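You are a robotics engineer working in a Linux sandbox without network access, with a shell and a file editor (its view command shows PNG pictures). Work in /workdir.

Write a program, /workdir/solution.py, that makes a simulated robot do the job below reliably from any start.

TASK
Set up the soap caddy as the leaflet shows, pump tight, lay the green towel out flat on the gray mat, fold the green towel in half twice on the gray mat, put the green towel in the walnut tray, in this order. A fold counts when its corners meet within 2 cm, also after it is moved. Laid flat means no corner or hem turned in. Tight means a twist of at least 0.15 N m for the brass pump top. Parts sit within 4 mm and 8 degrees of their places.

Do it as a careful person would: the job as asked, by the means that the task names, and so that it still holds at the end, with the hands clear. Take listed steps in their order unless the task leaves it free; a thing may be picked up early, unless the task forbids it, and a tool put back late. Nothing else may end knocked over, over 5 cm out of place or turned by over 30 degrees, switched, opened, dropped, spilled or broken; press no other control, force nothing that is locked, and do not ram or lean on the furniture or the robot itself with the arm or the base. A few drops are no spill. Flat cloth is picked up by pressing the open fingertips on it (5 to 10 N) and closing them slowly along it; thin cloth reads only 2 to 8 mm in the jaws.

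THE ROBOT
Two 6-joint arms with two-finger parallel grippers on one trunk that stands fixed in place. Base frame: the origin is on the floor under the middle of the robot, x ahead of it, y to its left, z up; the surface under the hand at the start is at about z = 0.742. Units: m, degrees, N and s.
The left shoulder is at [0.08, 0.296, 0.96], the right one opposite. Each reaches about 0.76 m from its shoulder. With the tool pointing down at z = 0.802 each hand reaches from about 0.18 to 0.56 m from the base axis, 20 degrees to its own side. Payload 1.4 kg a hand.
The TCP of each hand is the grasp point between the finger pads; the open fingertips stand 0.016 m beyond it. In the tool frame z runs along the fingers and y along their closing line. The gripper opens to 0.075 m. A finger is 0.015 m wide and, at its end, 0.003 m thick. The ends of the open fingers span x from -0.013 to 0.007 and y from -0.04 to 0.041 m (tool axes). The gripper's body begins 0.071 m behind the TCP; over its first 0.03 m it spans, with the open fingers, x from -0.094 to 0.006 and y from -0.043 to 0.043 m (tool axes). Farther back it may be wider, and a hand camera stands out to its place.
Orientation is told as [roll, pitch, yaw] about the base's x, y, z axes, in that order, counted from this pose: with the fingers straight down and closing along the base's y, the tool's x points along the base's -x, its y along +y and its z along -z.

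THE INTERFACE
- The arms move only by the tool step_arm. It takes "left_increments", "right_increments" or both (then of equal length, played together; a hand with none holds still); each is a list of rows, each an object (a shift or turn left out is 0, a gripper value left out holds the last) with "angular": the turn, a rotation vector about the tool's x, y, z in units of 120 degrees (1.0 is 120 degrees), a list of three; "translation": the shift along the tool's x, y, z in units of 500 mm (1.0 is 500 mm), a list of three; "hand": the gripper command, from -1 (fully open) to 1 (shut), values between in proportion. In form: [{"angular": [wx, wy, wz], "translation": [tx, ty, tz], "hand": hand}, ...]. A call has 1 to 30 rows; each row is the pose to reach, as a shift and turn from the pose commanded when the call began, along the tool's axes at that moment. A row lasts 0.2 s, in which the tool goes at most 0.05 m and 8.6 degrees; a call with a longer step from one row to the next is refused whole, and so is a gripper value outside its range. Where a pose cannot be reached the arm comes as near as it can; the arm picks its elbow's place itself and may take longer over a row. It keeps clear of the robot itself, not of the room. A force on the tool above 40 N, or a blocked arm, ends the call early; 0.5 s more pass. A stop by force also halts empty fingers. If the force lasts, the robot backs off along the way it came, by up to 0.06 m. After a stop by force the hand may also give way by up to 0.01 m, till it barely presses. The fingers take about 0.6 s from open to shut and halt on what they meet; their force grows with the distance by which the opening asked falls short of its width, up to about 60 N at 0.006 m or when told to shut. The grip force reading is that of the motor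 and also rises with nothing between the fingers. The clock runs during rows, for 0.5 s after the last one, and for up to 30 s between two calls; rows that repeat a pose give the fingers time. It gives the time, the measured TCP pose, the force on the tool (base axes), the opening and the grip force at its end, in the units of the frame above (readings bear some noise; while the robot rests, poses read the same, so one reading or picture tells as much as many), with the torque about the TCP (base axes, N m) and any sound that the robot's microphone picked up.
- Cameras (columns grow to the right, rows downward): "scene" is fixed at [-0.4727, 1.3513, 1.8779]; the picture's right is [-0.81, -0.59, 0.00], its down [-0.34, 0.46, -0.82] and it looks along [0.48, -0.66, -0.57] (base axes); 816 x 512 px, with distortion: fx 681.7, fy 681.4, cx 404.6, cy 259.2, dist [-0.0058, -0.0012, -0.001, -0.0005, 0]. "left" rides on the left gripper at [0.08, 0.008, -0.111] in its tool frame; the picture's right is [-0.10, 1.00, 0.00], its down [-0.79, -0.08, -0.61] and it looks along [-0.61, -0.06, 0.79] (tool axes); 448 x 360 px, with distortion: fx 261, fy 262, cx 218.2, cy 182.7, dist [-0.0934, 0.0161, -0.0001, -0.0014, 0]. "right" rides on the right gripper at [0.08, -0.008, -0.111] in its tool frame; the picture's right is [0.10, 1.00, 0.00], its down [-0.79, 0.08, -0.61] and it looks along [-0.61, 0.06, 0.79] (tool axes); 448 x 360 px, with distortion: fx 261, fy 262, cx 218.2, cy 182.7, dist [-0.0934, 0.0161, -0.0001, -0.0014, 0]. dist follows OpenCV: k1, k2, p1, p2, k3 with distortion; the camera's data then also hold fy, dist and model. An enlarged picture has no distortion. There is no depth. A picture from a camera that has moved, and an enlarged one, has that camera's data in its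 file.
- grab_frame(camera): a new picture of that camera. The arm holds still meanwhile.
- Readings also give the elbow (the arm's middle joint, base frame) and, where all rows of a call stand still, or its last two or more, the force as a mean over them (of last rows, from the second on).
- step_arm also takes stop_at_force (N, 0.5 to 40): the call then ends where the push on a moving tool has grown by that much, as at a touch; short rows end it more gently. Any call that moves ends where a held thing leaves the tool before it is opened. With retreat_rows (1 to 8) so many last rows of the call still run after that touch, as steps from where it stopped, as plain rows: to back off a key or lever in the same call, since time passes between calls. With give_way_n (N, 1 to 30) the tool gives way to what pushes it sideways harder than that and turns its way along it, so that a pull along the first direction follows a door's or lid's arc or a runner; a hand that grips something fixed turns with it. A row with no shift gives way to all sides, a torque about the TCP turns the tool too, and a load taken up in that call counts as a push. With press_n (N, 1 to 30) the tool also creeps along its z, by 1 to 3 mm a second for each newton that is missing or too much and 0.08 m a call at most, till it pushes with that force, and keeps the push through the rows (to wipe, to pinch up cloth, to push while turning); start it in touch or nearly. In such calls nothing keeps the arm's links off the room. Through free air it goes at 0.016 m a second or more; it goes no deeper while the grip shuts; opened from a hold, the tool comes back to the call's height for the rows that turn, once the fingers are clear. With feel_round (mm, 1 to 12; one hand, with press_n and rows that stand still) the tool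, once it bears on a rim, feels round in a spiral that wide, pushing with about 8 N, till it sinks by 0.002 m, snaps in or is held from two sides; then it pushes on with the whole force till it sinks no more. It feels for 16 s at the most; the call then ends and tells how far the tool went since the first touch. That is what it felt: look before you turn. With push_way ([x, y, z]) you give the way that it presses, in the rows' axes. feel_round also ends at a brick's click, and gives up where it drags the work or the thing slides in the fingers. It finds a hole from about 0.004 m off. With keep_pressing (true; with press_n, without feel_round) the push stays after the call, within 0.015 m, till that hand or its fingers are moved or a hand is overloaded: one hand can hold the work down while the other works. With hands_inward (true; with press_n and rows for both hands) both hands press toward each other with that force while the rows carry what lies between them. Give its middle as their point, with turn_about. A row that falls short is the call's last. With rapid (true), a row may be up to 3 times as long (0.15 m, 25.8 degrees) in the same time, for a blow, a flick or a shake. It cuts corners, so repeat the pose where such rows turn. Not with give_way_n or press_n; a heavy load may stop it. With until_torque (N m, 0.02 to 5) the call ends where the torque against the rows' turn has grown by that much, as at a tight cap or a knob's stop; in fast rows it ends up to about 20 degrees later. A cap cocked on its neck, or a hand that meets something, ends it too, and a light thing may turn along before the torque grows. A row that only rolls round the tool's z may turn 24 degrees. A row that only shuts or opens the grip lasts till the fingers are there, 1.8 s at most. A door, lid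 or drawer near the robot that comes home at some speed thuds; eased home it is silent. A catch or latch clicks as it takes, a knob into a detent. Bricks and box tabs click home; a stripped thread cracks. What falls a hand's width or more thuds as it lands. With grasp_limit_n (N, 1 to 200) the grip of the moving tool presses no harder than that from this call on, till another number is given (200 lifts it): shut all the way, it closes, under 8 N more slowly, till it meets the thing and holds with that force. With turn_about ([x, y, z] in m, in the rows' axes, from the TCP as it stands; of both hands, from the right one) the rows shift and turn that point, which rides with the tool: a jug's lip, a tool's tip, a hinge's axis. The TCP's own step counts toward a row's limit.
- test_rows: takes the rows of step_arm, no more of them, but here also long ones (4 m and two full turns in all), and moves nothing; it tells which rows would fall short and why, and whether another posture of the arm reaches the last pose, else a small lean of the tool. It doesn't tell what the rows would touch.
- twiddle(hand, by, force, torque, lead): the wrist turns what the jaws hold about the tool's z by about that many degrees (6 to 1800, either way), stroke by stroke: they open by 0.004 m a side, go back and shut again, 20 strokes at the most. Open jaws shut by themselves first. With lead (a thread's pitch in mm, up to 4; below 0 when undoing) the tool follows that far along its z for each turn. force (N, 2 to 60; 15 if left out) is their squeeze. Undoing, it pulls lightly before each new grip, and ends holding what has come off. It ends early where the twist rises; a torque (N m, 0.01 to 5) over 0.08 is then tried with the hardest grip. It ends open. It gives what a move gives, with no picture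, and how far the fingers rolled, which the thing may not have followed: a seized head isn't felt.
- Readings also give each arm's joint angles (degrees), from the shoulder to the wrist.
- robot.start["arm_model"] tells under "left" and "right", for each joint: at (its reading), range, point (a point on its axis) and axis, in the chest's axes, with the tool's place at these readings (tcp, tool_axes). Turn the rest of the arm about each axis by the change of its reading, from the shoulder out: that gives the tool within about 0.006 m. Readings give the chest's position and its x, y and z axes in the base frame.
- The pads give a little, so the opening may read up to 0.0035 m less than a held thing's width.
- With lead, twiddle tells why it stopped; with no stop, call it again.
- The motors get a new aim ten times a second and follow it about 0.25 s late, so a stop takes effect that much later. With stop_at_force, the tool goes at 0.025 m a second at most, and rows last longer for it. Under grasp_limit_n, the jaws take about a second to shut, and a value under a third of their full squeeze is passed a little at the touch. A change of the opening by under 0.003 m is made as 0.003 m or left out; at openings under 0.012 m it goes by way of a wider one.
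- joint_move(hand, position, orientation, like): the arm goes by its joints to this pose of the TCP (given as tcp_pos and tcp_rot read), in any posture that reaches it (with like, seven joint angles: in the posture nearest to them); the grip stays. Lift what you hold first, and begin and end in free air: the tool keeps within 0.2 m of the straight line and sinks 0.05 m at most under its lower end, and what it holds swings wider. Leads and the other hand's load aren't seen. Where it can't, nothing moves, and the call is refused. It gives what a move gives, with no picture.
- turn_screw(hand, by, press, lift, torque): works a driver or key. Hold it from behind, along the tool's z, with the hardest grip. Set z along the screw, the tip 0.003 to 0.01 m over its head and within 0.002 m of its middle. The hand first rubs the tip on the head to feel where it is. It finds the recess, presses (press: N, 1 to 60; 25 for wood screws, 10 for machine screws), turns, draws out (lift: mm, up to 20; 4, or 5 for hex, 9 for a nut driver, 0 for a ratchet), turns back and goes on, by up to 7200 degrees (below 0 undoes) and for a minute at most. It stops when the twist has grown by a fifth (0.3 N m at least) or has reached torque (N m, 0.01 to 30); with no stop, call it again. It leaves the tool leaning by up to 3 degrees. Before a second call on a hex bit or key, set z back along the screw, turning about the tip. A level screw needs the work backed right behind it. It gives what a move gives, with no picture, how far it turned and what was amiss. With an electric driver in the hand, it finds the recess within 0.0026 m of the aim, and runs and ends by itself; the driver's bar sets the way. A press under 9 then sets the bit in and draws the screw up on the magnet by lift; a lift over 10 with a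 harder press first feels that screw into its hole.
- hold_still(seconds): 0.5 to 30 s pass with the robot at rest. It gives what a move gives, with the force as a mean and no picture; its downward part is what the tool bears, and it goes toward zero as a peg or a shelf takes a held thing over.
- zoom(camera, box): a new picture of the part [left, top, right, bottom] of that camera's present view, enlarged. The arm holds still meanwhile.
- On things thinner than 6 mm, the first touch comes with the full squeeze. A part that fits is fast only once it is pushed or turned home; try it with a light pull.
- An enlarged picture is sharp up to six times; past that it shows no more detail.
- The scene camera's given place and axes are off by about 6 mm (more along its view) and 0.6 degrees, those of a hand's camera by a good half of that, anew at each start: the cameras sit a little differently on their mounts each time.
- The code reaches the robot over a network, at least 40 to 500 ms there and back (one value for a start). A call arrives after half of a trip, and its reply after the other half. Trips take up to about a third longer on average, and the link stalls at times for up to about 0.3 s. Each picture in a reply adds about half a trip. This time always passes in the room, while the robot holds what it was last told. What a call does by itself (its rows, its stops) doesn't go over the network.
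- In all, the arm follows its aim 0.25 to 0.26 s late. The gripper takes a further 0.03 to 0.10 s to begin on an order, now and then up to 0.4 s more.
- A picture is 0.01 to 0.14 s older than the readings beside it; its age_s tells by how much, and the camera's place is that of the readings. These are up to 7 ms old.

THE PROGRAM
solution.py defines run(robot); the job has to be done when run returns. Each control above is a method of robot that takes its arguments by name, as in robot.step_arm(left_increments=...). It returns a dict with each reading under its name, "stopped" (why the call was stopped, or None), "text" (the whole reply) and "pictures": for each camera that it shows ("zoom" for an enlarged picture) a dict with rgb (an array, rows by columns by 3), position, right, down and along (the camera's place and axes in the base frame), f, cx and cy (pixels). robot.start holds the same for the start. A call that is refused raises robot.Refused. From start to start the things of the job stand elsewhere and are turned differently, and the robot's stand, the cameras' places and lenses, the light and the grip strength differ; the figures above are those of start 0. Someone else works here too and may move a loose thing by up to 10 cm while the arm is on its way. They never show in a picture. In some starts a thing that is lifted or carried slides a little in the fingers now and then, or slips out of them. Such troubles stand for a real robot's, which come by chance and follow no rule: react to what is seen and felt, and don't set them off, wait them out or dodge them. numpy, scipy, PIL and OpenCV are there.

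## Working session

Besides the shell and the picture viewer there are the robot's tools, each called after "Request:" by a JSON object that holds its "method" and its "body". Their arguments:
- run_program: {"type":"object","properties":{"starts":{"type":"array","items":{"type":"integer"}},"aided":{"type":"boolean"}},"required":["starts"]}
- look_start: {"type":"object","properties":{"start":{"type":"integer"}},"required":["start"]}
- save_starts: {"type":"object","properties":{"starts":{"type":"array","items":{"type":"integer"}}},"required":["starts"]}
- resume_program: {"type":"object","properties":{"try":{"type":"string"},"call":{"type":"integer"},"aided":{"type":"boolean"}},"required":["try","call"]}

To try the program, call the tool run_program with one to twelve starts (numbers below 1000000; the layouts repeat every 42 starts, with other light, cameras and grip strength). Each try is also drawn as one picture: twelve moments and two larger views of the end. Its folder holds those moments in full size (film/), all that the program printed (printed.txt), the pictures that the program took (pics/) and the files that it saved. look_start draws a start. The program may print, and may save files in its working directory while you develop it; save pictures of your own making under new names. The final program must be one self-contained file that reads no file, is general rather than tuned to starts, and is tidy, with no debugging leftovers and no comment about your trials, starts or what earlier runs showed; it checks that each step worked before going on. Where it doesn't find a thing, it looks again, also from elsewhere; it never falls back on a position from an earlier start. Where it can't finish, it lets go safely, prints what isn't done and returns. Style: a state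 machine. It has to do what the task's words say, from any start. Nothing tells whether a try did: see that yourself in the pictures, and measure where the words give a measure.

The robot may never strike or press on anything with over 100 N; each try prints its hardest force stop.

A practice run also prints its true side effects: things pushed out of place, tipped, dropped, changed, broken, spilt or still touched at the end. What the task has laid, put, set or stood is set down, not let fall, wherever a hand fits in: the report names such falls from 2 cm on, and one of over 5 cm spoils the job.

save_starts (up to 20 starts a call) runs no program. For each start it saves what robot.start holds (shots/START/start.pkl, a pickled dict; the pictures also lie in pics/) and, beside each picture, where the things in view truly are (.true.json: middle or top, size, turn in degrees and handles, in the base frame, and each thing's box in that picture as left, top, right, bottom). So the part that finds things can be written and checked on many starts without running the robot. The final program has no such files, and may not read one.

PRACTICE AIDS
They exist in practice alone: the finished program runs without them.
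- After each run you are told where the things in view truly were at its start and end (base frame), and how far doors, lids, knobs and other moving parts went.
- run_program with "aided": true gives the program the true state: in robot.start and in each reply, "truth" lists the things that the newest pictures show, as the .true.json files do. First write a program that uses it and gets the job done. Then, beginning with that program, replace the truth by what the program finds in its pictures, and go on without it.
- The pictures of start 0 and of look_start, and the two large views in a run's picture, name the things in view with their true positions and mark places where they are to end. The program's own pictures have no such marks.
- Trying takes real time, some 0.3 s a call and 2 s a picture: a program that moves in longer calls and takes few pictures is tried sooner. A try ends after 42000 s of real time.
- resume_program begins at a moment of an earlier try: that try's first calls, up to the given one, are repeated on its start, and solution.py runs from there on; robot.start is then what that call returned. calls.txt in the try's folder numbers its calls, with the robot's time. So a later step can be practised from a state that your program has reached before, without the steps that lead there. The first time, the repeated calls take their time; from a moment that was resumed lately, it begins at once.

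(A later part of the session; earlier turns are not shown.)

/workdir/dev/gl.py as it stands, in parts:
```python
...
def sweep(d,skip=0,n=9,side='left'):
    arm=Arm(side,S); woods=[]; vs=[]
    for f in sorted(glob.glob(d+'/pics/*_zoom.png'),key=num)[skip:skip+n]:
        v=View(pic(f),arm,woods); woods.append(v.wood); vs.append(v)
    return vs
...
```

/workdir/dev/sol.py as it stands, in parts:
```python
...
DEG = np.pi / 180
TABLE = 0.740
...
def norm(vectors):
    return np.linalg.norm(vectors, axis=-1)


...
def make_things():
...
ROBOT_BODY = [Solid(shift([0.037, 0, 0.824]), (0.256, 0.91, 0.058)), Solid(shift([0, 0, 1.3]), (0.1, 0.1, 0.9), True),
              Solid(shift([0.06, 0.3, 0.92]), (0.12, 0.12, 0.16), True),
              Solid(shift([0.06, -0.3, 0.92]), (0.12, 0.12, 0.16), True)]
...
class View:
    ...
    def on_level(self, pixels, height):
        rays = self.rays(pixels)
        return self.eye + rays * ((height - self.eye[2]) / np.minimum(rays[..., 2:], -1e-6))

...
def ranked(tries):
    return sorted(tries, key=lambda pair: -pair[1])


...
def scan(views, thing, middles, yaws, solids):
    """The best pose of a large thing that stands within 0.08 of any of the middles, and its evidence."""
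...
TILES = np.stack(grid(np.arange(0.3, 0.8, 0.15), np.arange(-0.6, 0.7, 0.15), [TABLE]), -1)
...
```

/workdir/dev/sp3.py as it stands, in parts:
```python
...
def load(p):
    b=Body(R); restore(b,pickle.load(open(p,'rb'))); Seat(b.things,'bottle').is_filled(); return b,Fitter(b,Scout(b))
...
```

```bash
cd /workdir/dev; export OMP_NUM_THREADS=1; grep -n "def posture" -A60 src/40_motion.py; cat > gl3.py <<'E'
from gl import *
def tr(d):
    cv2.setNumThreads(1)
    fs=sorted(glob.glob(d+'/pics/*_zoom.png'),key=num)
    k=next((i for i,f in enumerate(fs) if json.load(open(f[:-3]+'json'))['position'][1]<-.2),None)
    if k is None: return d,[],[]
    th=make_things()['tray']; vs=sweep(d,k,4,'right'); o=[]
    for r in (.2,.32):
        o.append([scan([v], th, TILES[norm(TILES - v.on_level([224, 70], TABLE)) < r], np.arange(0, 360, 10) * DEG, ROBOT_BODY) for v in vs])
    return d,*o
if __name__=='__main__':
    ds=[d for a in sys.argv[1:] for d in sorted(glob.glob('/workdir/runs/%s*'%a))]
    with Pool(2) as p: R=p.map(tr,ds)
    pickle.dump(R,open('/tmp/gl3.pkl','wb'))
    f=lambda o,n:' | '.join('%.2f %.2f %.2f'%(p[0,3],p[1,3],s) if p is not None else '-' for p,s in ranked(o)[:n])
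    for d,a,b in R: print(d[-3:],f(a,2),'  ==>  ',f(b,4))
E
time python gl3.py 102_ 093_ 086_ 085_
```

```text
268:    def posture(self, arm, swing, reach, height, tilt, twist=0):
269-        """A pose given about the arm's own base, in degrees; swing and twist count away from the other arm."""
270-        way = arm.way * DEG
271-        place = ARM_BASE[arm.side] * [1, 1, 0] + reach * heading(swing * way) + height * UP
272-        return hand_pose(place, (swing + twist) * way, tilt * DEG)
273-
274-    def park(self, arm):
275-        self.travel(arm, self.posture(arm, -3, 0.26, 0.99, 10))
276-
277-    def picture(self, arm, target=None, width=None):
278-        """A view from the hand's camera: the whole one, or enlarged to that width around a target."""
279-        box = WHOLE_VIEW
280-        if target is not None:
281-            local = apply(inverse(arm.pose() @ arm.rig.mount()), target)
282-            size = np.array(WHOLE_VIEW[2:])
283-            half = size / 2 * np.clip(260 * width / norm(local) / size[1], 0.25, 1)
284-            middle = np.clip(size / 2 + 255 * local[:2] / local[2], half, size - half)
285-            box = np.concatenate([middle - half, middle + half]).round().astype(int).tolist()
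286-        picture = self.robot.zoom(camera=arm.side, box=box)['pictures']['zoom']
287-        view = View(picture, arm, self.woods[arm.side])
288-        view.blank(self.other(arm).obstacle())
289-        self.woods[arm.side].append(view.wood)
290-        return view
291-
292-    def aim(self, arm, target, distance, unlike=(), slant=0.0, subject=None, insistence=1.5):
293-        """Brings the camera to look at a target, from near the given slant and unlike the given views."""
294-        yaw, tilt, lean, span = grid(np.arange(-180, 180, 15) * DEG, np.arange(-35, 66, 10) * DEG,
295-                                     np.array([-20, 0, 20]) * DEG, distance * np.array([0.85, 1, 1.2, 1.5]))
296-        cameras = hand_pose(np.zeros(3), yaw, tilt, lean) @ arm.rig.mount()
297-        rays = cameras[:, :3, :3] @ LINE_OF_SIGHT
298-        eyes = target - rays * span[:, None]
299-        poses = hand_pose(eyes - cameras[:, :3, 3], yaw, tilt, lean)
300-        joints = arm.solve(poses)
301-        cost = 0.4 * norm((joints - arm.joints) * JOINT_COST) + 2.5 * np.abs(np.log(span / distance))
302-        cost += insistence * (np.arccos(-rays[:, 2]) - slant) ** 2
303-        for view in unlike:
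304-            cost += 2 * np.exp(-(norm(rays - unit(target - view.eye)) / 0.45) ** 2)
305-        order = np.argsort(cost)
306-        obstacles, points = self.obstacles(arm), arm.tool_points()[::3]
307-        screens = [solid for solid in self.solids(subject) if solid.distance(target) > 0.015]
308-        for batch in np.array_split(order[leeway(joints[order]) > 4 * DEG], 8):
309-            for k in batch[arm.room(joints[batch], obstacles, points) > 0.025]:
310-                if not any(solid.hides(eyes[k], target, 0.008) for solid in screens):
311-                    return self.travel(arm, poses[k])
312-        raise Setback(f'no place for the {arm.side} camera to look from')
313-
314-
540 0.39 -0.32 0.69 | 0.39 -0.30 0.64   ==>   0.39 -0.32 0.69 | 0.39 -0.30 0.64 | 0.40 -0.31 0.62 | 0.38 -0.30 0.54
541 0.28 -0.41 0.69 | 0.29 -0.40 0.54   ==>   0.28 -0.41 0.69 | 0.29 -0.40 0.54 | 0.22 -0.36 0.50 | 0.63 -0.07 0.22
542 0.42 -0.35 0.47 | 0.43 -0.33 0.44   ==>   0.42 -0.35 0.47 | 0.46 -0.35 0.47 | 0.43 -0.33 0.44 | 0.45 -0.33 0.40
543 0.30 -0.20 0.58 | 0.30 -0.22 0.57   ==>   0.30 -0.20 0.58 | 0.30 -0.22 0.57 | 0.30 -0.19 0.56 | 0.31 -0.22 0.56
544 0.35 -0.45 0.62 | 0.36 -0.45 0.59   ==>   0.35 -0.45 0.62 | 0.36 -0.45 0.59 | 0.39 -0.42 0.46 | 0.34 -0.39 0.26
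545 0.42 -0.38 0.66 | 0.40 -0.37 0.48   ==>   0.42 -0.38 0.66 | 0.42 -0.39 0.53 | 0.40 -0.37 0.48 | 0.46 -0.38 0.45
546 0.29 -0.38 0.69 | 0.29 -0.38 0.55   ==>   0.29 -0.38 0.69 | 0.29 -0.38 0.55 | 0.29 -0.39 0.50 | 0.36 -0.33 0.17
547 0.28 -0.32 0.74 | 0.27 -0.31 0.63   ==>   0.28 -0.32 0.74 | 0.27 -0.31 0.63 | 0.28 -0.32 0.53 | 0.38 -0.25 0.24
548 0.35 -0.32 0.67 | 0.35 -0.31 0.61   ==>   0.35 -0.32 0.67 | 0.35 -0.31 0.61 | 0.32 -0.32 0.52 | 0.33 -0.31 0.48
549 0.31 -0.27 0.67 | 0.30 -0.28 0.64   ==>   0.31 -0.27 0.67 | 0.30 -0.28 0.64 | 0.30 -0.30 0.49 | 0.29 -0.25 0.47
550 0.30 -0.25 0.74 | 0.30 -0.24 0.64   ==>   0.30 -0.25 0.74 | 0.30 -0.24 0.64 | 0.30 -0.24 0.54 | 0.30 -0.25 0.48
551 0.43 -0.34 0.71 | 0.42 -0.35 0.69   ==>   0.43 -0.34 0.71 | 0.42 -0.35 0.69 | 0.39 -0.33 0.63 | 0.39 -0.35 0.61
528 0.39 -0.39 0.69 | 0.39 -0.39 0.67   ==>   0.39 -0.39 0.69 | 0.39 -0.39 0.67 | 0.38 -0.39 0.47 | 0.35 -0.39 0.47
529 0.37 -0.22 0.61 | 0.37 -0.25 0.59   ==>   0.37 -0.22 0.61 | 0.37 -0.25 0.59 | 0.36 -0.25 0.57 | 0.36 -0.22 0.52
530 0.33 -0.38 0.70 | 0.33 -0.39 0.60   ==>   0.33 -0.38 0.70 | 0.33 -0.39 0.60 | 0.30 -0.36 0.47 | 0.31 -0.37 0.25
531 0.28 -0.29 0.75 | 0.30 -0.28 0.68   ==>   0.28 -0.29 0.75 | 0.30 -0.28 0.68 | 0.28 -0.29 0.53 | 0.30 -0.29 0.39
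532 0.36 -0.35 0.75 | 0.36 -0.34 0.69   ==>   0.36 -0.35 0.75 | 0.36 -0.34 0.69 | 0.34 -0.34 0.50 | 0.35 -0.34 0.48
533 0.31 -0.27 0.74 | 0.30 -0.25 0.70   ==>   0.31 -0.27 0.74 | 0.30 -0.25 0.70 | 0.32 -0.27 0.58 | 0.31 -0.25 0.58
534 0.45 -0.22 0.63 | 0.46 -0.22 0.62   ==>   0.45 -0.22 0.63 | 0.46 -0.22 0.62 | 0.44 -0.19 0.61 | 0.45 -0.19 0.60
535 0.42 -0.34 0.65 | 0.42 -0.34 0.61   ==>   0.42 -0.34 0.65 | 0.42 -0.34 0.61 | 0.41 -0.34 0.56 | 0.39 -0.32 0.50
536 0.40 -0.33 0.61 | 0.42 -0.32 0.55   ==>   0.40 -0.33 0.61 | 0.42 -0.32 0.55 | 0.40 -0.31 0.55 | 0.40 -0.32 0.45
537 0.44 -0.39 0.66 | 0.44 -0.39 0.53   ==>   0.44 -0.39 0.66 | 0.44 -0.39 0.53 | 0.41 -0.38 0.50 | 0.45 -0.38 0.36
538 0.36 -0.35 0.75 | 0.36 -0.36 0.68   ==>   0.36 -0.35 0.75 | 0.36 -0.36 0.68 | 0.36 -0.34 0.62 | 0.37 -0.35 0.56
539 0.37 -0.39 0.48 | 0.38 -0.39 0.46   ==>   0.37 -0.39 0.48 | 0.38 -0.39 0.46 | 0.35 -0.41 0.38 | 0.37 -0.38 0.29
474 0.33 -0.35 0.56 | 0.33 -0.34 0.52   ==>   0.33 -0.35 0.56 | 0.33 -0.34 0.52 | 0.31 -0.33 0.47 | 0.31 -0.31 0.35
475 0.30 -0.35 0.74 | 0.28 -0.32 0.62   ==>   0.30 -0.35 0.74 | 0.28 -0.32 0.62 | 0.31 -0.35 0.58 | 0.30 -0.33 0.35
476    ==>   
477 0.42 -0.36 0.63 | 0.39 -0.33 0.56   ==>   0.42 -0.36 0.63 | 0.39 -0.33 0.56 | 0.42 -0.36 0.54 | 0.41 -0.38 0.50
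478 0.31 -0.37 0.69 | 0.31 -0.36 0.55   ==>   0.31 -0.37 0.69 | 0.31 -0.36 0.55 | 0.29 -0.37 0.46 | 0.68 -0.34 0.26
479 0.28 -0.27 0.74 | 0.26 -0.26 0.68   ==>   0.28 -0.27 0.74 | 0.26 -0.26 0.68 | 0.28 -0.27 0.53 | 0.25 -0.23 0.41
480 0.33 -0.47 0.73 | 0.33 -0.46 0.63   ==>   0.33 -0.47 0.73 | 0.33 -0.46 0.63 | 0.31 -0.45 0.34 | 0.48 0.23 0.21
481 0.28 -0.23 0.75 | 0.29 -0.24 0.73   ==>   0.28 -0.23 0.75 | 0.29 -0.24 0.73 | 0.29 -0.25 0.53 | 0.28 -0.24 0.49
482 0.32 -0.40 0.63 | 0.33 -0.40 0.52   ==>   0.32 -0.40 0.63 | 0.33 -0.40 0.52 | 0.34 -0.37 0.47 | 0.31 -0.29 0.29
483 0.42 -0.38 0.73 | 0.42 -0.37 0.70   ==>   0.42 -0.38 0.73 | 0.42 -0.37 0.70 | 0.42 -0.38 0.57 | 0.42 -0.38 0.53
484 0.41 -0.40 0.73 | 0.40 -0.39 0.51   ==>   0.41 -0.40 0.73 | 0.40 -0.40 0.70 | 0.40 -0.39 0.51 | 0.38 -0.39 0.49
485 0.36 -0.38 0.66 | 0.36 -0.38 0.57   ==>   0.36 -0.38 0.66 | 0.36 -0.38 0.57 | 0.36 -0.37 0.52 | 0.36 -0.37 0.43
462 0.29 -0.39 0.73 | 0.29 -0.39 0.56   ==>   0.29 -0.39 0.73 | 0.29 -0.39 0.56 | 0.30 -0.39 0.50 | 0.36 -0.32 0.18
463 0.27 -0.32 0.76 | 0.26 -0.31 0.59   ==>   0.27 -0.32 0.76 | 0.26 -0.31 0.59 | 0.28 -0.31 0.42 | 0.38 -0.25 0.25
464 0.35 -0.33 0.74 | 0.35 -0.32 0.65   ==>   0.35 -0.33 0.74 | 0.35 -0.32 0.65 | 0.32 -0.33 0.51 | 0.33 -0.32 0.48
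465 0.30 -0.29 0.71 | 0.31 -0.28 0.65   ==>   0.30 -0.29 0.71 | 0.31 -0.28 0.65 | 0.30 -0.29 0.55 | 0.31 -0.29 0.48
466 0.30 -0.24 0.64 | 0.30 -0.26 0.62   ==>   0.30 -0.24 0.64 | 0.30 -0.26 0.62 | 0.30 -0.25 0.57 | 0.30 -0.26 0.48
467 0.43 -0.34 0.75 | 0.42 -0.36 0.64   ==>   0.43 -0.34 0.75 | 0.42 -0.36 0.64 | 0.39 -0.35 0.60 | 0.40 -0.34 0.59
468 0.40 -0.41 0.70 | 0.39 -0.41 0.55   ==>   0.40 -0.41 0.71 | 0.40 -0.41 0.70 | 0.36 -0.38 0.45 | 0.38 -0.41 0.44
469 0.37 -0.31 0.74 | 0.38 -0.30 0.68   ==>   0.37 -0.31 0.74 | 0.38 -0.30 0.68 | 0.37 -0.31 0.66 | 0.38 -0.31 0.59
470 0.30 -0.38 0.73 | 0.31 -0.38 0.61   ==>   0.30 -0.38 0.73 | 0.31 -0.38 0.61 | 0.29 -0.36 0.58 | 0.36 -0.29 0.23
471 0.29 -0.33 0.66 | 0.30 -0.34 0.52   ==>   0.29 -0.33 0.66 | 0.30 -0.34 0.52 | 0.29 -0.34 0.37 | 0.30 -0.34 0.21
472 0.28 -0.28 0.73 | 0.28 -0.29 0.66   ==>   0.28 -0.28 0.73 | 0.28 -0.29 0.66 | 0.28 -0.28 0.50 | 0.28 -0.29 0.31
473 0.35 -0.26 0.61 | 0.36 -0.27 0.60   ==>   0.35 -0.26 0.61 | 0.36 -0.27 0.60 | 0.36 -0.27 0.44 | 0.37 -0.25 0.40
real	0m53.438s
user	1m39.292s
sys	0m0.293s
```

```bash
cd /workdir/dev; grep -n "sweep(" src/*.py; sed -n '/    def refit/,$p' src/50_scout.py; cat ../runs/102_start540/printed.txt
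```

```text
src/50_scout.py:30:    def sweep(self, arm):
src/50_scout.py:71:        views = self.sweep(arm)
src/50_scout.py:90:        views = self.sweep(body.right)
src/50_scout.py:172:            views += self.sweep(arm)
src/80_towel.py:56:            patch = self.hands.patch(self.scout.sweep(arm), self.centre() + [0.1, 0.3 * arm.way, 0], 4)
    def refit(self, views, thing, pose, freedom, reaches):
        """Fits a thing in these views, starting from a pose; gives its new pose and the evidence."""
        before, thing.pose = thing.pose, pose
        caddy = self.things['caddy']
        anchors = [caddy] if thing.base else []
        Fit(views, {thing: freedom}, anchors, self.scenery, known_cameras=len(views) == 1).run(reaches)
        if thing.name == 'pump' and thing is not self.body.left.held:
            self.find_spout(views)
        pose, thing.pose = thing.pose, before
        return pose, evidence(views, thing, pose, self.body.solids(thing))[0]

    def confirm(self, views, thing):
        """Fits a thing anew, from two views on also tipped; tells whether it is still about where it was."""
        solids = self.body.solids(thing)
        shifted = best_pose(views, thing, [thing.pose], solids, 0.006, 0.001)[0]
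        pose, score = self.refit(views, thing, shifted, usual_freedom(thing), (6, 3, 2))
        print('confirm', thing.name, round(score, 2), end=' ')  # DEV
        if len(views) > 1:
            poses = [nudged(thing.pose, rise * UP, tip) for tip in TIPPINGS for rise in (0, 0.005, 0.01)]
            start = pose if score > 0.6 else best_pose(views, thing, poses, solids, 0.012, 0.002)[0]
            tipped, better = self.refit(views, thing, start, ANY_WAY, (10, 6, 3, 2))
            print(round(better, 2), np.concatenate(between(pose, tipped))[2:5] * 1e3, end=' ')  # DEV
            may_lean = thing.name == 'pump' or gap(apply(tipped, thing.points), 0.0, solids) < 0.006
            if better > score + 0.07 and (may_lean or norm(between(pose, tipped)[1]) < 3 * DEG):
                pose, score = tipped, better
        print(np.concatenate(between(thing.pose, pose))[[0, 1, 2, 5]] * 1e3)  # DEV
        if score >= 0.3:
            thing.pose = pose
        return score >= 0.3

    def is_gone(self, views, thing):
        """Whether these views show the thing's place, and show it empty."""
        solids = self.body.solids(thing)
        shown = [view for view in views if norm(view.eye - thing.centre()) < 0.45
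                 and view.share_of(thing, solids) > 0.6]
        return bool(shown) and best_pose(shown, thing, [thing.pose], solids, 0.004, 0.001)[1] < 0.25

    def search(self, arm, thing, views):
        """Finds a thing that is not where it was: in these views, else from higher up, else all over the table."""
        self.body.unseen['table'] = OVER_THE_TABLE
        last = np.append((arm.pose() if thing.pose is None else thing.pose)[:2, 3], TABLE + 0.03)
        thing.pose, views = None, list(views)
        self.follow_bases()
        for distance in (0.3, 0.36):
            self.body.aim(arm, last, distance, views[-1:])
            views.append(self.body.picture(arm))
        if self.find(views, thing, tumbled=True) < 0.4:
            views += self.sweep(arm)
            bottle = self.things['bottle']
            if thing.name == 'pump' and (bottle.pose is None or self.is_gone(views, bottle)):
                bottle.base = None
                self.find(views, bottle, tumbled=True)
            if self.find(views, thing, tumbled=True) < 0.2:
                raise Setback(f'the {thing.name} was not found')
        self.follow_bases()
        del self.body.unseen['table']

    def follow_bases(self):
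        for thing in self.scenery:
            if thing.base:
                thing.pose = None if thing.base.pose is None else thing.base.pose @ thing.pose_on_base

    def refresh_caddy(self, views):
        """Fits the caddy anew, which the work on it may have shifted, and takes its parts along."""
        caddy = self.things['caddy']
        before = caddy.pose  # DEV
        Fit(views, {caddy: STEADY}, (), self.scenery).run((8, 4, 2))
        print('caddy', round(evidence(views, caddy, caddy.pose, self.body.solids(caddy))[0], 2), np.concatenate(between(before, caddy.pose))[[0, 1, 5]] * 1e3, end=' ')  # DEV
        self.follow_bases()

    def doubtful_parts(self, arm):
        """The names of the seated parts that a look at the whole caddy does not bear out."""
        views = self.circle(arm, self.things['caddy'], (0.27, 0.27), 25 * DEG, 0.24)
        self.refresh_caddy(views)
        scores = {name: best_pose(views, part, [part.pose], self.body.solids(part), 0.002, 0.001)[1]
                  for name, part in self.things.items() if part.base}
        print('check', {name: round(score, 2) for name, score in scores.items()})  # DEV
        return [name for name, score in scores.items() if score < 0.3]

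    def inspect(self, arm, thing):
        """Looks closely at a part from two sides, and checks that what stands around it is still there."""
        views = []
        self.follow_bases()
        for _ in range(4):
            if thing.pose is None:
                self.search(arm, thing, views)
            views, closer = [], []
            for _ in range(2):
                self.body.aim(arm, thing.centre(), 0.21, views, 20 * DEG, thing)
                views.append(self.body.picture(arm))
                closer.append(self.body.picture(arm, thing.centre(), 0.14))
            around = [self.things[name] for name in ('caddy',) + PARTS if name != thing.name]
            gone = [other for other in around if not other.base and (other.pose is None or self.is_gone(views, other))]
            for lost in gone:
                print('lost', lost.name)  # DEV
                self.search(arm, lost, views)
            if thing.base:
                self.refresh_caddy(views + closer)
            if self.confirm(closer, thing):
                return self.find_wick(arm, closer) if thing.name == 'candle' else None
            print('lost', thing.name)  # DEV
            thing.base = None
            self.search(arm, thing, views)
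        raise Setback(f'the {thing.name} could not be made out')


Setback in "seat the pump": a move lies beyond the left arm's reach
Setback in "seat the pump": a move lies beyond the left arm's reach
Setback in "seat the pump": no way to take the pump
Setback in "seat the pump": the pump slipped out of the jaws
Setback in "seat the pump": the pump slipped out of the jaws
Setback in "seat the candle": the candle slipped out of the jaws
All done
```

```bash
cd /workdir/dev; sed -n 1,330p src/60_parts.py
```

```text
# ---------------------------------------------------------------- handling the parts

PAD = np.array([-0.001, 0.0, 0.009])
IDLE_TORQUE, TIGHT = 0.1, 0.295
LIGHT_FORCE = 3.0
FIRST_TURN, SPOUT_PLAY = 33 * DEG, 6 * DEG
SHOVE = 0.028
CLEAR, BRUSHING = 0.0005, -0.003
NEAR_THE_BODY = Solid(shift([0.008, 0, 0]) @ ROBOT_BODY[0].pose, 2 * ROBOT_BODY[0].half)
SPOUT = np.array([[0.018, 0, 0.04], [0.024, 0, 0.04], [0.03, 0, 0.04], [0.032, 0, 0.035]])
HOLDS = {'bottle': [(range(0, 360, 90), 0.050, (0.050, 0.062))],
         'candle': [(range(0, 360, 30), 0.042, (0.030, 0.040))],
         'dish': [((90, 270), 0.056, (0.015, 0.017, 0.019))],
         'soap': [((90, 270), 0.040, (0.018, 0.020, 0.022)), ((0, 180), 0.060, (0.018, 0.020, 0.022))],
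         'pump': [(range(0, 360, 12), 0.030, (0.010, 0.014))]}
SEATS = {'bottle': ('caddy', BOTTLE_POCKET, 0.014, 90),
         'pump': ('bottle', (BOTTLE_HEIGHT + TUBE_LENGTH) * UP, BOTTLE_HEIGHT + TUBE_LENGTH - THREAD_START, 15),
         'candle': ('caddy', CANDLE_POCKET, 0.008, 30),
         'dish': ('caddy', DISH_POCKET, 0.006, 180),
         'soap': ('dish', 0.018 * UP, 0.010, 180)}


def spout_room(grips, widths):
    """How far the pump's spout stays from the fingers, for tool poses in the pump's frame."""
    x, y, z = np.moveaxis(apply(inverse(grips), SPOUT), -1, 0)
    inside = np.asarray(widths)[..., None] / 2 + 0.001 - np.abs(y)
    return np.max([x - 0.006, z - FINGERTIP, (z - x - 0.024) * 0.7, inside], 0).min(-1) - 0.003


def shortfall(value, least, plenty):
    """A cost that is nothing at plenty, rises to 4 toward the least, and is endless below it."""
    return np.where(value < least, np.inf, 4 * np.clip((plenty - value) / (plenty - least), 0, 1) ** 2)


class Grips:
    """The ways to hold a part: tool poses in its own frame, widths between the jaws, and costs.

    The pump's collar can also be taken by its two ends, which serves to fetch it from a tight place.
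    """

    def __init__(self, thing):
        kinds, self.has_sides = [], not thing.own_solids[0].is_round
        for yaws, width, heights in HOLDS[thing.name]:
            offsets = (0, -0.012, 0.012) if thing.name == 'dish' else (0,)
            yaw, tilt, height, offset = grid(np.array(yaws) * DEG, np.arange(-150, 151, 6) * DEG, heights, offsets)
            poses = hand_pose(np.stack([0 * offset, offset, height], -1), yaw, tilt) @ shift(-PAD)
            costs = (height - heights[0]) / np.ptp(heights) + 30 * np.abs(offset) + (width > 0.058)
            kinds.append((poses, np.full(len(poses), width), costs))
        if thing.name == 'pump':
            ends = np.array([hand_pose(0.01 * UP, np.arange(0, 360, 10) * DEG, 0, way * np.pi / 2) for way in (-1, 1)])
            kinds.append((np.vstack(ends) @ shift([0, 0, -FINGERTIP - 0.005]), np.full(72, 0.02), np.full(72, 2.0)))
        self.poses, self.widths, self.costs = (np.concatenate(column) for column in zip(*kinds))
        if thing.name == 'pump':
            self.costs += shortfall(spout_room(self.poses, self.widths), 0.001, 0.008)

    def askew(self):
        """These grips turned off square with the part's sides: less firm, but they fit where the others do not."""
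        skews = np.array([[-26], [-18], [-10], [10], [18], [26]]) * DEG
        slants = np.abs(skews) * self.has_sides
        widths = self.widths / np.cos(slants) + 0.018 * np.tan(slants)
        costs = np.where(widths < OPEN - 0.008, self.costs + 8 * slants, np.inf)
        poses = np.vstack(turn('z', skews) @ self.poses)
        return SimpleNamespace(poses=poses, widths=widths.ravel(), costs=costs.ravel())


class Seat:
    """Where a part belongs in another thing: the poses that count, how deep it goes in, and how deep past a rim."""

    def __init__(self, things, name):
        base, mouth, self.depth, period = SEATS[name]
        self.part, self.base = things[name], things[base]
        self.rim = self.depth - TUBE_LENGTH * (name == 'pump')
        self.own_poses = shift(mouth - self.depth * UP) @ turn('z', np.arange(0, 360, period) * DEG)

    def poses(self):
        return self.base.pose @ self.own_poses

    def is_near(self):
        return self.part.pose is not None and norm(self.part.pose[:3, 3] - self.poses()[0, :3, 3]) < 0.015

    def is_entered(self):
        """Whether the part is the pump and has its tube in the bottle."""
        return self.rim < self.depth and self.is_near()

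    def assume_filled(self, number):
        self.part.base, self.part.pose_on_base = self.base, self.own_poses[number]
        self.part.pose = self.poses()[number]

    def is_filled(self):
        """Whether the part, as last seen, sits in its seat. If so it goes with its base from now on.

        A part that was felt to go all the way into a pocket cannot be far aside, whatever the pictures say.
        """
        part = self.part
        pose = min(self.poses(), key=lambda pose: norm(between(pose, part.pose)[1]))
        offset, vector = between(pose, part.pose)
        if part.name == 'pump':
            offset[2] -= np.clip(offset[2], THREAD_END - THREAD_START, 0)
        if part.name in ('pump', 'candle'):
            vector[2] = 0
        aside = 0.007 if part.base and part.name != 'pump' else 0.003
        filled = norm(offset[:2]) < aside and abs(offset[2]) < 0.003 and norm(vector) < 4 * DEG
        if part.base: print(' filled', filled, offset * 1e3, vector / DEG)  # DEV
        if filled and part.name != 'pump':
            part.pose = nudged(pose, np.clip(offset, -0.0005, 0.0005), np.clip(vector, -DEG, DEG) * UP)
        part.base, part.pose_on_base = self.base if filled else None, inverse(self.base.pose) @ part.pose
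        return filled


class Fitter:
    """Takes up the parts with the left hand and puts them in their seats."""

    def __init__(self, body, scout):
        self.body, self.scout, self.arm, self.things = body, scout, body.left, body.things
        self.failed_takes, self.screwed = 0, 0.0

    def effort(self, thing, pose, grips, least_room=CLEAR):
        """For each grip, the cost of holding the thing so at this pose, and of coming down to it."""
        arm, costs = self.arm, np.full(len(grips.costs), np.inf)
        tools = pose @ grips.poses
        some = np.nonzero(np.isfinite(grips.costs) & (tools[:, 2, 2] < -0.15) & (np.abs(tools[:, 2, 1]) < 0.4))[0]
        joints = np.stack([arm.solve(raised(tools[some], height)) for height in (0, 0.025, 0.06)], 1)
        reach = shortfall(leeway(joints).min(1), 2 * DEG, 10 * DEG) / 2
        obstacles = self.body.obstacles(arm, thing) + [NEAR_THE_BODY]
        for width in np.unique(grips.widths):
            these = np.isfinite(reach) & (grips.widths[some] == width)
            room = arm.room(joints[these], obstacles, finger_points(width + 0.008)).min(1)
            slant = np.arccos(-tools[some[these], 2, 2].clip(-1, 1))
            costs[some[these]] = (reach[these] + shortfall(room, least_room, 0.008) + 0.6 * slant ** 2
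                                  + 0.6 * joints[these, 0, 4] ** 2 + 0.1 * joints[these, 0, 5] ** 2)
        return costs

    def stopovers(self, thing, as_it_lies=False):
        """Poses on the mat in which a part can be put down, to be taken up with another grip."""
        attitude = turn('x', np.pi / 2 * (thing.pose[2, 2] < -0.5))
        if as_it_lies:
            attitude = shift(-thing.pose[:3, 3]) @ thing.pose
        elif thing.name == 'pump':
            attitude = max((lying for lying, _ in attitudes(thing, True)), key=lambda a: a[2] @ thing.pose[2])
        spots = apply(self.things['mat'].pose, [(0, y, 0.03) for y in (0.07, -0.06)])
        spots[:, 0] += np.clip(0.36 - spots[:, 0], -0.08, 0.08)
        spot = spots[gap(spots[:, None], 0.0, self.body.solids(thing), 0.08).argmax()]
        return shift(spot * [1, 1, 0]) @ turn('z', np.arange(0, 360, 15) * DEG) @ thing.resting(attitude, MAT_TOP)

    def plan_stopover(self, thing, grips, setting, least_room=CLEAR):
        """The cost, the grip's number and the pose of the best stopover, given each grip's cost at the end."""
        taking, plans = grips.costs + self.effort(thing, thing.pose, grips, least_room), []
        for pose in self.stopovers(thing, least_room == BRUSHING):
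            there = self.effort(thing, pose, grips, least_room)
            first, second = taking + there, grips.costs + there + setting
            plans.append((first.min() + second.min(), first.argmin(), pose))
        return min(plans, key=lambda plan: plan[0])

    def plan(self, seat):
        """The grip, its width, the number of the seat's pose and the pose of any stopover; None if no grip fits."""
        thing, grips = seat.part, Grips(seat.part)
        taking = grips.costs + self.effort(thing, thing.pose, grips)
        setting = np.array([self.effort(thing, pose, grips) + seat.is_entered() * 9 * norm(between(pose, thing.pose)[1])
                            for pose in seat.poses()])
        number, grip = np.unravel_index((taking + setting).argmin(), setting.shape)
        cost, stopover = taking[grip] + setting[number, grip], None
        if not cost < taking.min() + setting.min() + 5:
            detour = self.plan_stopover(thing, grips, setting.min(0))
            if detour[0] + 1 < cost:
                cost, grip, stopover = detour
        for least_room in (CLEAR, BRUSHING):
            if not np.isfinite(cost):
                grips = Grips(thing).askew()
                cost, grip, stopover = self.plan_stopover(thing, grips, 0.0, least_room)
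        if not np.isfinite(cost):
            return None
        print('plan', thing.name, round(cost, 1), grip, stopover is None)  # DEV
        return grips.poses[grip], grips.widths[grip], number, stopover

    def plan_push(self, thing, skin, way):
        """The cost and the tool poses, from above to the end, of a push on a part with the shut fingertips."""
        arm, centre, side = self.arm, thing.centre(), np.cross(UP, way)
        aside, yaw, tilt = grid((0, -0.014, 0.014), np.arange(0, 360, 30) * DEG, np.arange(-30, 46, 15) * DEG)
        in_line = np.abs((skin - centre) @ side - aside[:, None]) < 0.005
        behind = np.where(in_line, (centre - skin) @ way, 0).max(1)
        contacts = centre + aside[:, None] * side - behind[:, None] * way + (thing.foot() + 0.006 - centre[2]) * UP
        steps = np.outer([-0.012, -0.012, -0.012, SHOVE / 2, SHOVE], way) + np.outer([0.06, 0.025, 0, 0, 0], UP)
        poses = shift(steps) @ (hand_pose(contacts, yaw, tilt) @ shift(-FINGERTIP * UP))[:, None]
        joints, tips, costs = arm.solve(poses), finger_points(0.0), np.full(len(poses), np.inf)
        some = (leeway(joints).min(1) > 2 * DEG) & (behind > 0)
        obstacles = self.body.obstacles(arm, thing) + [NEAR_THE_BODY]
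        room = np.minimum(arm.room(joints[some], obstacles, tips).min(1),
                          arm.room(joints[some, :3], thing.solids(), tips).min(1))
        costs[some] = shortfall(room, 0.002, 0.008) + 50 * np.abs(aside[some]) + tilt[some] ** 2
        return costs.min(), poses[costs.argmin()]

    def edge_room(self, place):
        """How far a place is from the table's edges, up to what is plenty."""
        x, y, _ = place - self.things['mat'].centre()
        return min(MAT_TO_TABLE_FRONT + x, MAT_TO_TABLE_END - abs(y), 0.08)

    def push_clear(self, thing):
        """Pushes a part that is hard to take a short way, to where a grip fits; never toward the table's edge."""
        body, arm, grips, plans = self.body, self.arm, Grips(thing), [(np.inf, None, None)]
        skin, solids = np.vstack([solid.skin() for solid in thing.solids()]), body.solids(thing)
        for way in heading(np.arange(0, 360, 15) * DEG):
            gaps = gap(skin + np.linspace(0, SHOVE, 4)[:, None, None] * way, 0.0, solids)
            is_safe = self.edge_room(thing.centre() + SHOVE * way) >= self.edge_room(thing.centre())
            if is_safe and gaps.min() > min(gaps[0], 0) - 0.003:
                pose, (cost, course) = shift(SHOVE * way) @ thing.pose, self.plan_push(thing, skin, way)
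                cost += (grips.costs + self.effort(thing, pose, grips)).min()
                plans.append((cost - way @ unit(self.things['mat'].centre() - thing.centre()), course, pose))
        cost, course, pose = min(plans, key=lambda plan: plan[0])
        if not np.isfinite(cost):
            raise Setback(f'no way to take the {thing.name}')
        print('push', thing.name, round(cost, 1), between(thing.pose, pose)[0] * 1e3)  # DEV
        body.set_jaws([arm], 0.0, 10)
        body.travel(arm, course[0])
        for tool in course[[1, 2, 4]]:
            if not body.glide(arm, tool, pace=0.005):
                raise Setback(f'the hand met something beside the {thing.name}')
            body.settle(arm, tool, 0.001, 2)
        thing.pose = pose
        body.glide(arm, course[3], pace=0.01)
        body.rise(arm)

    def take(self, thing, grip, width, lift=0.03):
        body, arm = self.body, self.arm
        descent = arm.solve(raised(thing.pose @ grip, np.array([0.004, 0.025])))
        rooms = {extra: arm.room(descent, body.obstacles(arm, thing), finger_points(width + extra)).min()
                 for extra in np.arange(0.008, min(0.031 if width > 0.025 else 0.011, OPEN - width), 0.002)}
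        arm.opening = width + max(rooms, key=lambda extra: min(extra / 2, rooms[extra]) + extra / 100)
        body.travel(arm, raised(thing.pose @ grip, 0.06))
        for height in (0.035, 0.0):
            views = [body.picture(arm, thing.centre(), 0.16)]
            if not self.scout.confirm(views, thing) and self.scout.is_gone(views, thing):
                raise Setback(f'the {thing.name} has moved')
            goal = raised(thing.pose @ grip, height)
            if not body.glide(arm, goal, pace=0.01):
                raise Setback(f'the hand met something over the {thing.name}')
            body.settle(arm, goal, 0.001, 2)
        body.set_jaws([arm], 0.0, 45 if thing.name == 'pump' else 25)
        print(' grip', arm.width, end='')  # DEV
        if not -0.005 < arm.width - width < 0.003:
            raise Setback(f'the jaws missed the {thing.name}')
        for seat in (Seat(self.things, name) for name in SEATS):
            if seat.base is thing and seat.is_near():
                seat.part.base, seat.part.pose_on_base = thing, inverse(thing.pose) @ seat.part.pose
                seat.part.pose = None
        self.lift(thing, grip, lift)

    def lift(self, thing, grip, height):
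        """Lifts a gripped part; one that slides far in the jaws meanwhile is put straight back before it falls."""
        body, arm, resting, tool = self.body, self.arm, thing.pose, self.arm.pose()
        arm.held, arm.grasp = thing, inverse(grip)
        arm.grasp[[0, 2], 3] += (inverse(tool) @ resting @ grip)[[0, 2], 3]
        body.rise(arm, height)
        self.check_hold()
        if norm(apply(arm.grasp @ grip, PAD) - PAD) > 0.016:
            body.glide(arm, tool, pace=0.004, stop_at_force=12)
            self.let_go()
            thing.pose = resting
            raise Setback(f'the {thing.name} slid in the jaws and was put back')

    def take_bearings(self, anchor):
        """Corrects where the hand is taken to be, by an anchor and the things that stand around it."""
        arm, view = self.arm, self.body.picture(self.arm)
        poses = {thing: thing.pose for thing in self.scout.scenery
                 if thing.pose is not None and thing not in (anchor, arm.held) and thing.name != 'leaflet'}
        loose = dict.fromkeys(poses, firmness([0.001, 0.001, 0.0001, 0.001, 0.001, 0.01]))
        if anchor.base:
            loose[anchor.base] = firmness([0.0002, 0.0002, 0.0001, 0.001, 0.001, 0.002])
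        Fit([view], loose, [anchor], self.scout.scenery).run((6, 3, 2))
        for thing, pose in poses.items():
            thing.pose = pose
        arm.slack = view.slack
        arm.carry_along()
        print(' B', round(evidence([view], anchor, anchor.pose, self.body.solids(anchor))[0], 2), round(norm(arm.slack) * 1e3), end='')  # DEV

    def find_slid(self, view, freedom):
        """The pose of the held part, and the evidence, if it has swung and slid: a little, or else far down."""
        thing, pad, plane = self.arm.held, view.tool @ shift(PAD), view.tool[:3, (0, 2)].T
        swung, tries = pad @ turn('y', np.arange(-40, 41, 4) * DEG) @ inverse(pad) @ thing.pose, []
        for sunk, span in ((0, 0.012), (0.015, 0.018)):
            poses = shift(-sunk * plane[:, 2] @ plane) @ swung
            start = best_pose([view], thing, poses, self.body.solids(thing), span, span / 12, plane)[0]
            tries.append(self.scout.refit([view], thing, start, freedom, (7, 4, 2)))
        little, far = tries
        return far if far[1] > little[1] + 0.05 else little

    def check_hold(self):
        """Looks how the part sits in the jaws, in which it may have slid."""
        arm, thing = self.arm, self.arm.held
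        if arm.width < 0.012:
            self.body.lose(arm)
        view, solids = self.body.picture(arm, thing.centre(), 0.13), self.body.solids(thing)
        spread = inverse(firmness([0.0004, 0.0002, 0.0004, 0.003, 0.01, 0.003], view.tool[:3, :3]))
        if thing.name == 'pump':
            spread[3:, 3:] += np.outer(thing.pose[:3, 2], thing.pose[:3, 2]) * 0.05 ** 2
            self.scout.find_spout([view], 16)
        pose, score = self.scout.refit([view], thing, thing.pose, inverse(spread), (7, 4, 2))
        if score < 0.5:
            slid, better = self.find_slid(view, inverse(spread) / 10)
            if better > score + 0.15:
                print(' SLID', round(score, 2), end='')  # DEV
                pose, score = slid, better
        print(' H', round(score, 2), np.concatenate(between(arm.grasp, inverse(view.tool) @ pose))[[0, 2, 4]] * 1e3, end='')  # DEV
        arm.grasp = inverse(view.tool) @ pose
        arm.carry_along()

    def bring(self, pose, settle=True):
        """Moves the held part straight to a pose, unless it has slid so far that the hand would not fit there."""
        arm, tool = self.arm, pose @ inverse(self.arm.grasp)
        room = arm.room(arm.solve(tool), self.body.obstacles(arm), finger_points(arm.width))
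        print(' r%.0f' % (room * 1e3), end='')  # DEV
        if room < (-0.002 if settle else -0.007):
            raise Setback(f'the {arm.held.name} has slid in the jaws')
        if not self.body.glide(arm, tool, pace=0.01 if settle else 0.004):
            raise Setback(f'the {arm.held.name} met something')
        if settle:
            self.body.settle(arm, tool)

    def insert(self, seat, goal):
        """Lowers the held part into its seat; where it stands on the rim, lifts it and tries a little aside.

        A pump that swings in the jaws, or never seems to sink, may have caught on the thread and is left there.
        """
        arm, part = self.arm, seat.part
        if not seat.is_entered():
            self.body.travel(arm, raised(goal, seat.depth + 0.02) @ inverse(arm.grasp), pace=0.03)
            self.take_bearings(seat.base)
            self.check_hold()
            self.bring(raised(goal, seat.depth + 0.005))
        heights, axes = [], []
        for count in range(16):
```

```bash
cd /workdir/dev; sed -n 44,267p src/40_motion.py
```

```text
        joints = true = backward(self.side, poses) - self.slack
        for _ in range(3):
            joints = true - self.rig.error(np.maximum(joints, JOINT_LOW - JOINT_RESERVE), self.play)
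        return joints

    def outward(self, place):
        """The direction from the arm's base to a place."""
        return bearing(place - ARM_BASE[self.side])

    def balls(self, joints):
        """The arm and the hand's body as balls: centres and radii. The camera is the last."""
        frames = self.frames(joints)
        sets = [(frames[link], np.array(balls)) for link, balls in ARM_BALLS.items()]
        sets.append((tool_pose(frames), HAND_BALLS))
        return (np.concatenate([apply(frame, balls[:, :3]) for frame, balls in sets], -2),
                np.concatenate([balls[:, 3] for _, balls in sets]))

    def obstacle(self, joints=None):
        joints = self.joints if joints is None else joints
        centres, radii = self.balls(joints)
        fingers = apply(self.pose(joints), finger_points(self.width)[::4])
        return Balls(np.vstack([centres, fingers]), np.concatenate([radii, np.full(len(fingers), 0.008)]))

    def room(self, joints, obstacles, points):
        """Clearance of the arm and of these points of the tool frame, for each set of joint angles."""
        centres, radii = self.balls(joints)
        links = len(radii) - len(HAND_BALLS)
        to_itself = (norm(centres[..., :links, :] - centres[..., -1:, :]) - radii[:links] - radii[-1]).min(-1)
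        moving = len(ARM_BALLS[1])
        body = np.minimum(to_itself, gap(centres[..., moving:, :], radii[moving:], obstacles)) - 0.004
        return np.minimum(body, gap(apply(self.pose(joints), points), 0.0, obstacles))

    def tool_points(self):
        """The fingers and what they hold, as points of the tool frame."""
        load = [solid.skin() for solid in self.held.solids(self.grasp)] if self.held else []
        return np.vstack([finger_points(self.width)] + load)

    def commands(self, path):
        """The joint angles to command along a path, from the present ones on, and the winds there."""
        path = np.vstack([self.joints, path])
        winds = [self.wind]
        for step in np.diff(path, axis=0):
            winds.append(np.clip(winds[-1] + 5 * step, -FRICTION, FRICTION))
        return path + winds, np.array(winds)


def hand_yaw(arm):
    return bearing(arm.pose()[:3, 1]) - np.pi / 2


def joint_line(first, second):
    count = int(np.abs(second - first).max() / (1.5 * DEG)) + 1
    return np.linspace(first, second, count + 1)[1:]


def resample(values, stations, wanted):
    return np.stack([np.interp(wanted, stations, column) for column in np.transpose(values)], -1)


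def as_row(step, opening):
    return {'translation': (step[:3, 3] / 0.5).tolist(),
            'angular': (Rotation.from_matrix(step[:3, :3]).as_rotvec() / (120 * DEG)).tolist(),
            'hand': float(np.clip(1 - 2 * opening / OPEN, -1, 1))}


class Body:
    """The robot with what it knows of the room: moves that keep clear of things, and pictures."""

    def __init__(self, robot):
        self.robot = robot
        self.left, self.right = Arm('left', robot.start), Arm('right', robot.start)
        self.things = make_things()
        self.unseen = {'table': OVER_THE_TABLE, 'ahead': Solid(shift([1.02, 0, 0.88]), (1, 2, 0.3)),
                       'right': Solid(shift([0.5, -0.93, 1]), (2, 1, 2))}
        self.random = np.random.default_rng(0)
        self.woods, self.reply = {'left': [], 'right': []}, robot.start

    def other(self, arm):
        return self.left if arm is self.right else self.right

    def solids(self, *but):
        return others(self.things.values(), *but)

    def obstacles(self, arm, *but):
        return [TABLE_SLAB, *self.unseen.values(), *self.solids(arm.held, *but), self.other(arm).obstacle()]

    def send(self, **arguments):
        """Calls step_arm and takes in its readings; tells whether the rows ran to their end."""
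        self.reply = self.robot.step_arm(**arguments)
        self.left.note(self.reply)
        self.right.note(self.reply)
        if self.left.held and 'left the tool' in (self.reply['stopped'] or ''):
            self.lose(self.left)
        return not self.reply['stopped'] and 'out of reach' not in self.reply['text']

    def drive(self, paths, pace=0.04, twist=8 * DEG, wait=0, **options):
        """Plays paths of joint angles (equally long, by arm); tells whether they ran to their end."""
        plans = {arm: arm.commands(path) for arm, path in paths.items()}
        effort = 1e-6
        for arm, (commands, _) in plans.items():
            poses = forward(arm.side, commands)
            steps = inverse(poses[:-1]) @ poses[1:]
            effort = np.maximum(effort, np.maximum(norm(steps[:, :3, 3]) / pace,
                                                   Rotation.from_matrix(steps[:, :3, :3]).magnitude() / twist))
        stations = np.concatenate([[0], np.cumsum(effort)])
        moments = np.append(np.linspace(0, stations[-1], int(np.ceil(stations[-1])) + 1), [stations[-1]] * wait)
        for first in range(0, len(moments) - 1, 30):
            chunk, rows = moments[first:first + 31], {}
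            for arm, (commands, winds) in plans.items():
                poses = forward(arm.side, resample(commands, stations, chunk))
                rows[f'{arm.side}_increments'] = [as_row(step, arm.opening) for step in inverse(poses[0]) @ poses[1:]]
                arm.wind = resample(winds, stations, chunk[-1])
                for step in np.diff(resample(commands - winds, stations, chunk), axis=0):
                    arm.play = np.clip(arm.play + step / 0.003, -1, 1)
            if not self.send(**rows, **options):
                return False
        return True

    @staticmethod
    def lose(arm):
        thing, arm.held.pose, arm.held = arm.held, None, None
        raise Setback(f'the {thing.name} slipped out of the jaws')

    def follow(self, courses, **options):
        """Moves tools through poses (equally many, by arm)."""
        paths = {arm: arm.solve(np.array(poses)) for arm, poses in courses.items()}
        for arm, path in paths.items():
            if leeway(path, JOINT_RESERVE).min() < min(0, leeway(arm.joints, JOINT_RESERVE)):
                raise Setback(f"a move lies beyond the {arm.side} arm's reach")
        return self.drive(paths, **options)

    def glide(self, arm, *poses, **options):
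        """Moves the tool in straight lines through the poses."""
        corners = [arm.pose(), *poses]
        return self.follow({arm: np.vstack([line(a, b, 0.004, 2 * DEG) for a, b in zip(corners, poses)])}, **options)

    def rise(self, arm, height=0.055):
        """Lifts the tool straight up, as far of that height as it reaches; anew if it only ceased to press."""
        top = arm.pose()[2, 3] + height
        for _ in range(3):
            path = arm.solve(raised(arm.pose(), np.arange(0.005, top - arm.pose()[2, 3] + 0.001, 0.005)))
            path = path[:np.append(leeway(path, JOINT_RESERVE) >= 0, False).argmin()]
            if len(path):
                self.drive({arm: path}, pace=0.015)
            if not len(path) or between(arm.pose(), arm.pose(path[-1]))[0][2] < 0.012:
                break

    def settle(self, arm, pose, within=0.0006, tries=3):
        """Works off what the soft joints leave of the way to a pose in free air."""
        for _ in range(tries):
            offset, vector = between(arm.pose(), pose)
            if norm(offset * [1, 1, 0.6]) < within and norm(vector) < 15 * within:
                break
            self.glide(arm, pose)

    def set_jaws(self, arms, opening, force=FULL_SQUEEZE, wait=1, **options):
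        for arm in arms:
            arm.opening = opening
        return self.drive({arm: [arm.joints] for arm in arms}, wait=wait, grasp_limit_n=force, **options)

    def waypoints(self, arm, ends):
        """Joint angles that a detour may pass: above the straight way, beside it, and anywhere near."""
        first, last = arm.pose(ends)
        midway, normal = line(first, last, 0.08, 1.0), self.random.normal
        above = [raised(pose, np.array([0.025, 0.05, 0.09, 0.14, 0.18])) for pose in [first, *midway]]
        beside = shift(normal(size=(50, 3)) * [0.08, 0.08, 0.008]) @ self.random.choice(midway, 50)
        scattered = ends.mean(0) + normal(size=(120, 6)) * [0.4, 0.4, 0.4, 0.5, 0.3, 0.7]
        return np.vstack([arm.solve(np.vstack(above + [beside] * bool(arm.held))), scattered])

    def route(self, arm, goal, margin):
        """A clear path of joint angles to the goal, or None. What is held stays low, and upright if it is."""
        obstacles, points = self.obstacles(arm), arm.tool_points()
        ends = np.array([arm.joints, goal])
        end_poses, end_room = arm.pose(ends), arm.room(ends, obstacles, points)
        upright = arm.held and (end_poses @ arm.grasp)[:, 2, 2].min() > 0.95

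        def allowed(joints):
            poses = arm.pose(joints)
            needed = (end_room + 0.2 * cdist(poses[:, :3, 3], end_poses[:, :3, 3])).min(-1) - 0.002
            good = arm.room(joints, obstacles, points) >= np.minimum(margin, needed)
            if arm.held:
                good &= poses[:, 2, 3] < end_poses[:, 2, 3].max() + 0.2
            return good & ((poses @ arm.grasp)[:, 2, 2] > 0.92) if upright else good

        if end_room[1] < -0.005:
            return None
        if allowed(joint_line(*ends)).all():
            return joint_line(*ends)
        stops = self.waypoints(arm, ends)
        stops = np.vstack([ends, stops[(leeway(stops) > 3 * DEG) & allowed(stops)][:55]])
        costs = cdist(stops * JOINT_COST, stops * JOINT_COST) + 0.1
        if arm.held:
            costs += 12 * np.maximum(arm.pose(stops)[:, 2, 3] - end_poses[:, 2, 3].max(), 0)
        for share in (0.5, 0.25, 0.75):
            i, j = np.nonzero(np.triu(np.isfinite(costs), 1))
            barred = ~allowed(stops[i] + share * (stops[j] - stops[i]))
            costs[i[barred], j[barred]] = costs[j[barred], i[barred]] = np.inf
        for _ in range(250):
            distances, previous = dijkstra(costs, indices=1, return_predecessors=True)
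            if not np.isfinite(distances[0]):
                break
            here, legs = 0, []
            while here != 1:
                legs.append(joint_line(stops[here], stops[previous[here]]))
                if not allowed(legs[-1]).all():
                    costs[here, previous[here]] = costs[previous[here], here] = np.inf
                    break
                here = previous[here]
            else:
                return np.vstack(legs)
        return None

    def travel(self, arm, pose, margin=0.018, **options):
        """Takes the tool to a pose on a path that keeps clear of everything known."""
        arm.slack = np.zeros(6)
        goal = arm.solve(pose)
        margins = np.repeat([1, 0.7, 0.5], 6) * margin if leeway(goal, JOINT_RESERVE) > 0 else ()
        routes = (self.route(arm, goal, least) for least in margins)
        path = next((route for route in routes if route is not None), None)
        if path is None:
            raise Setback(f'no clear way for the {arm.side} arm')
        if not self.drive({arm: path}, **options):
            raise Setback(f'the {arm.side} arm was stopped on its way')
```

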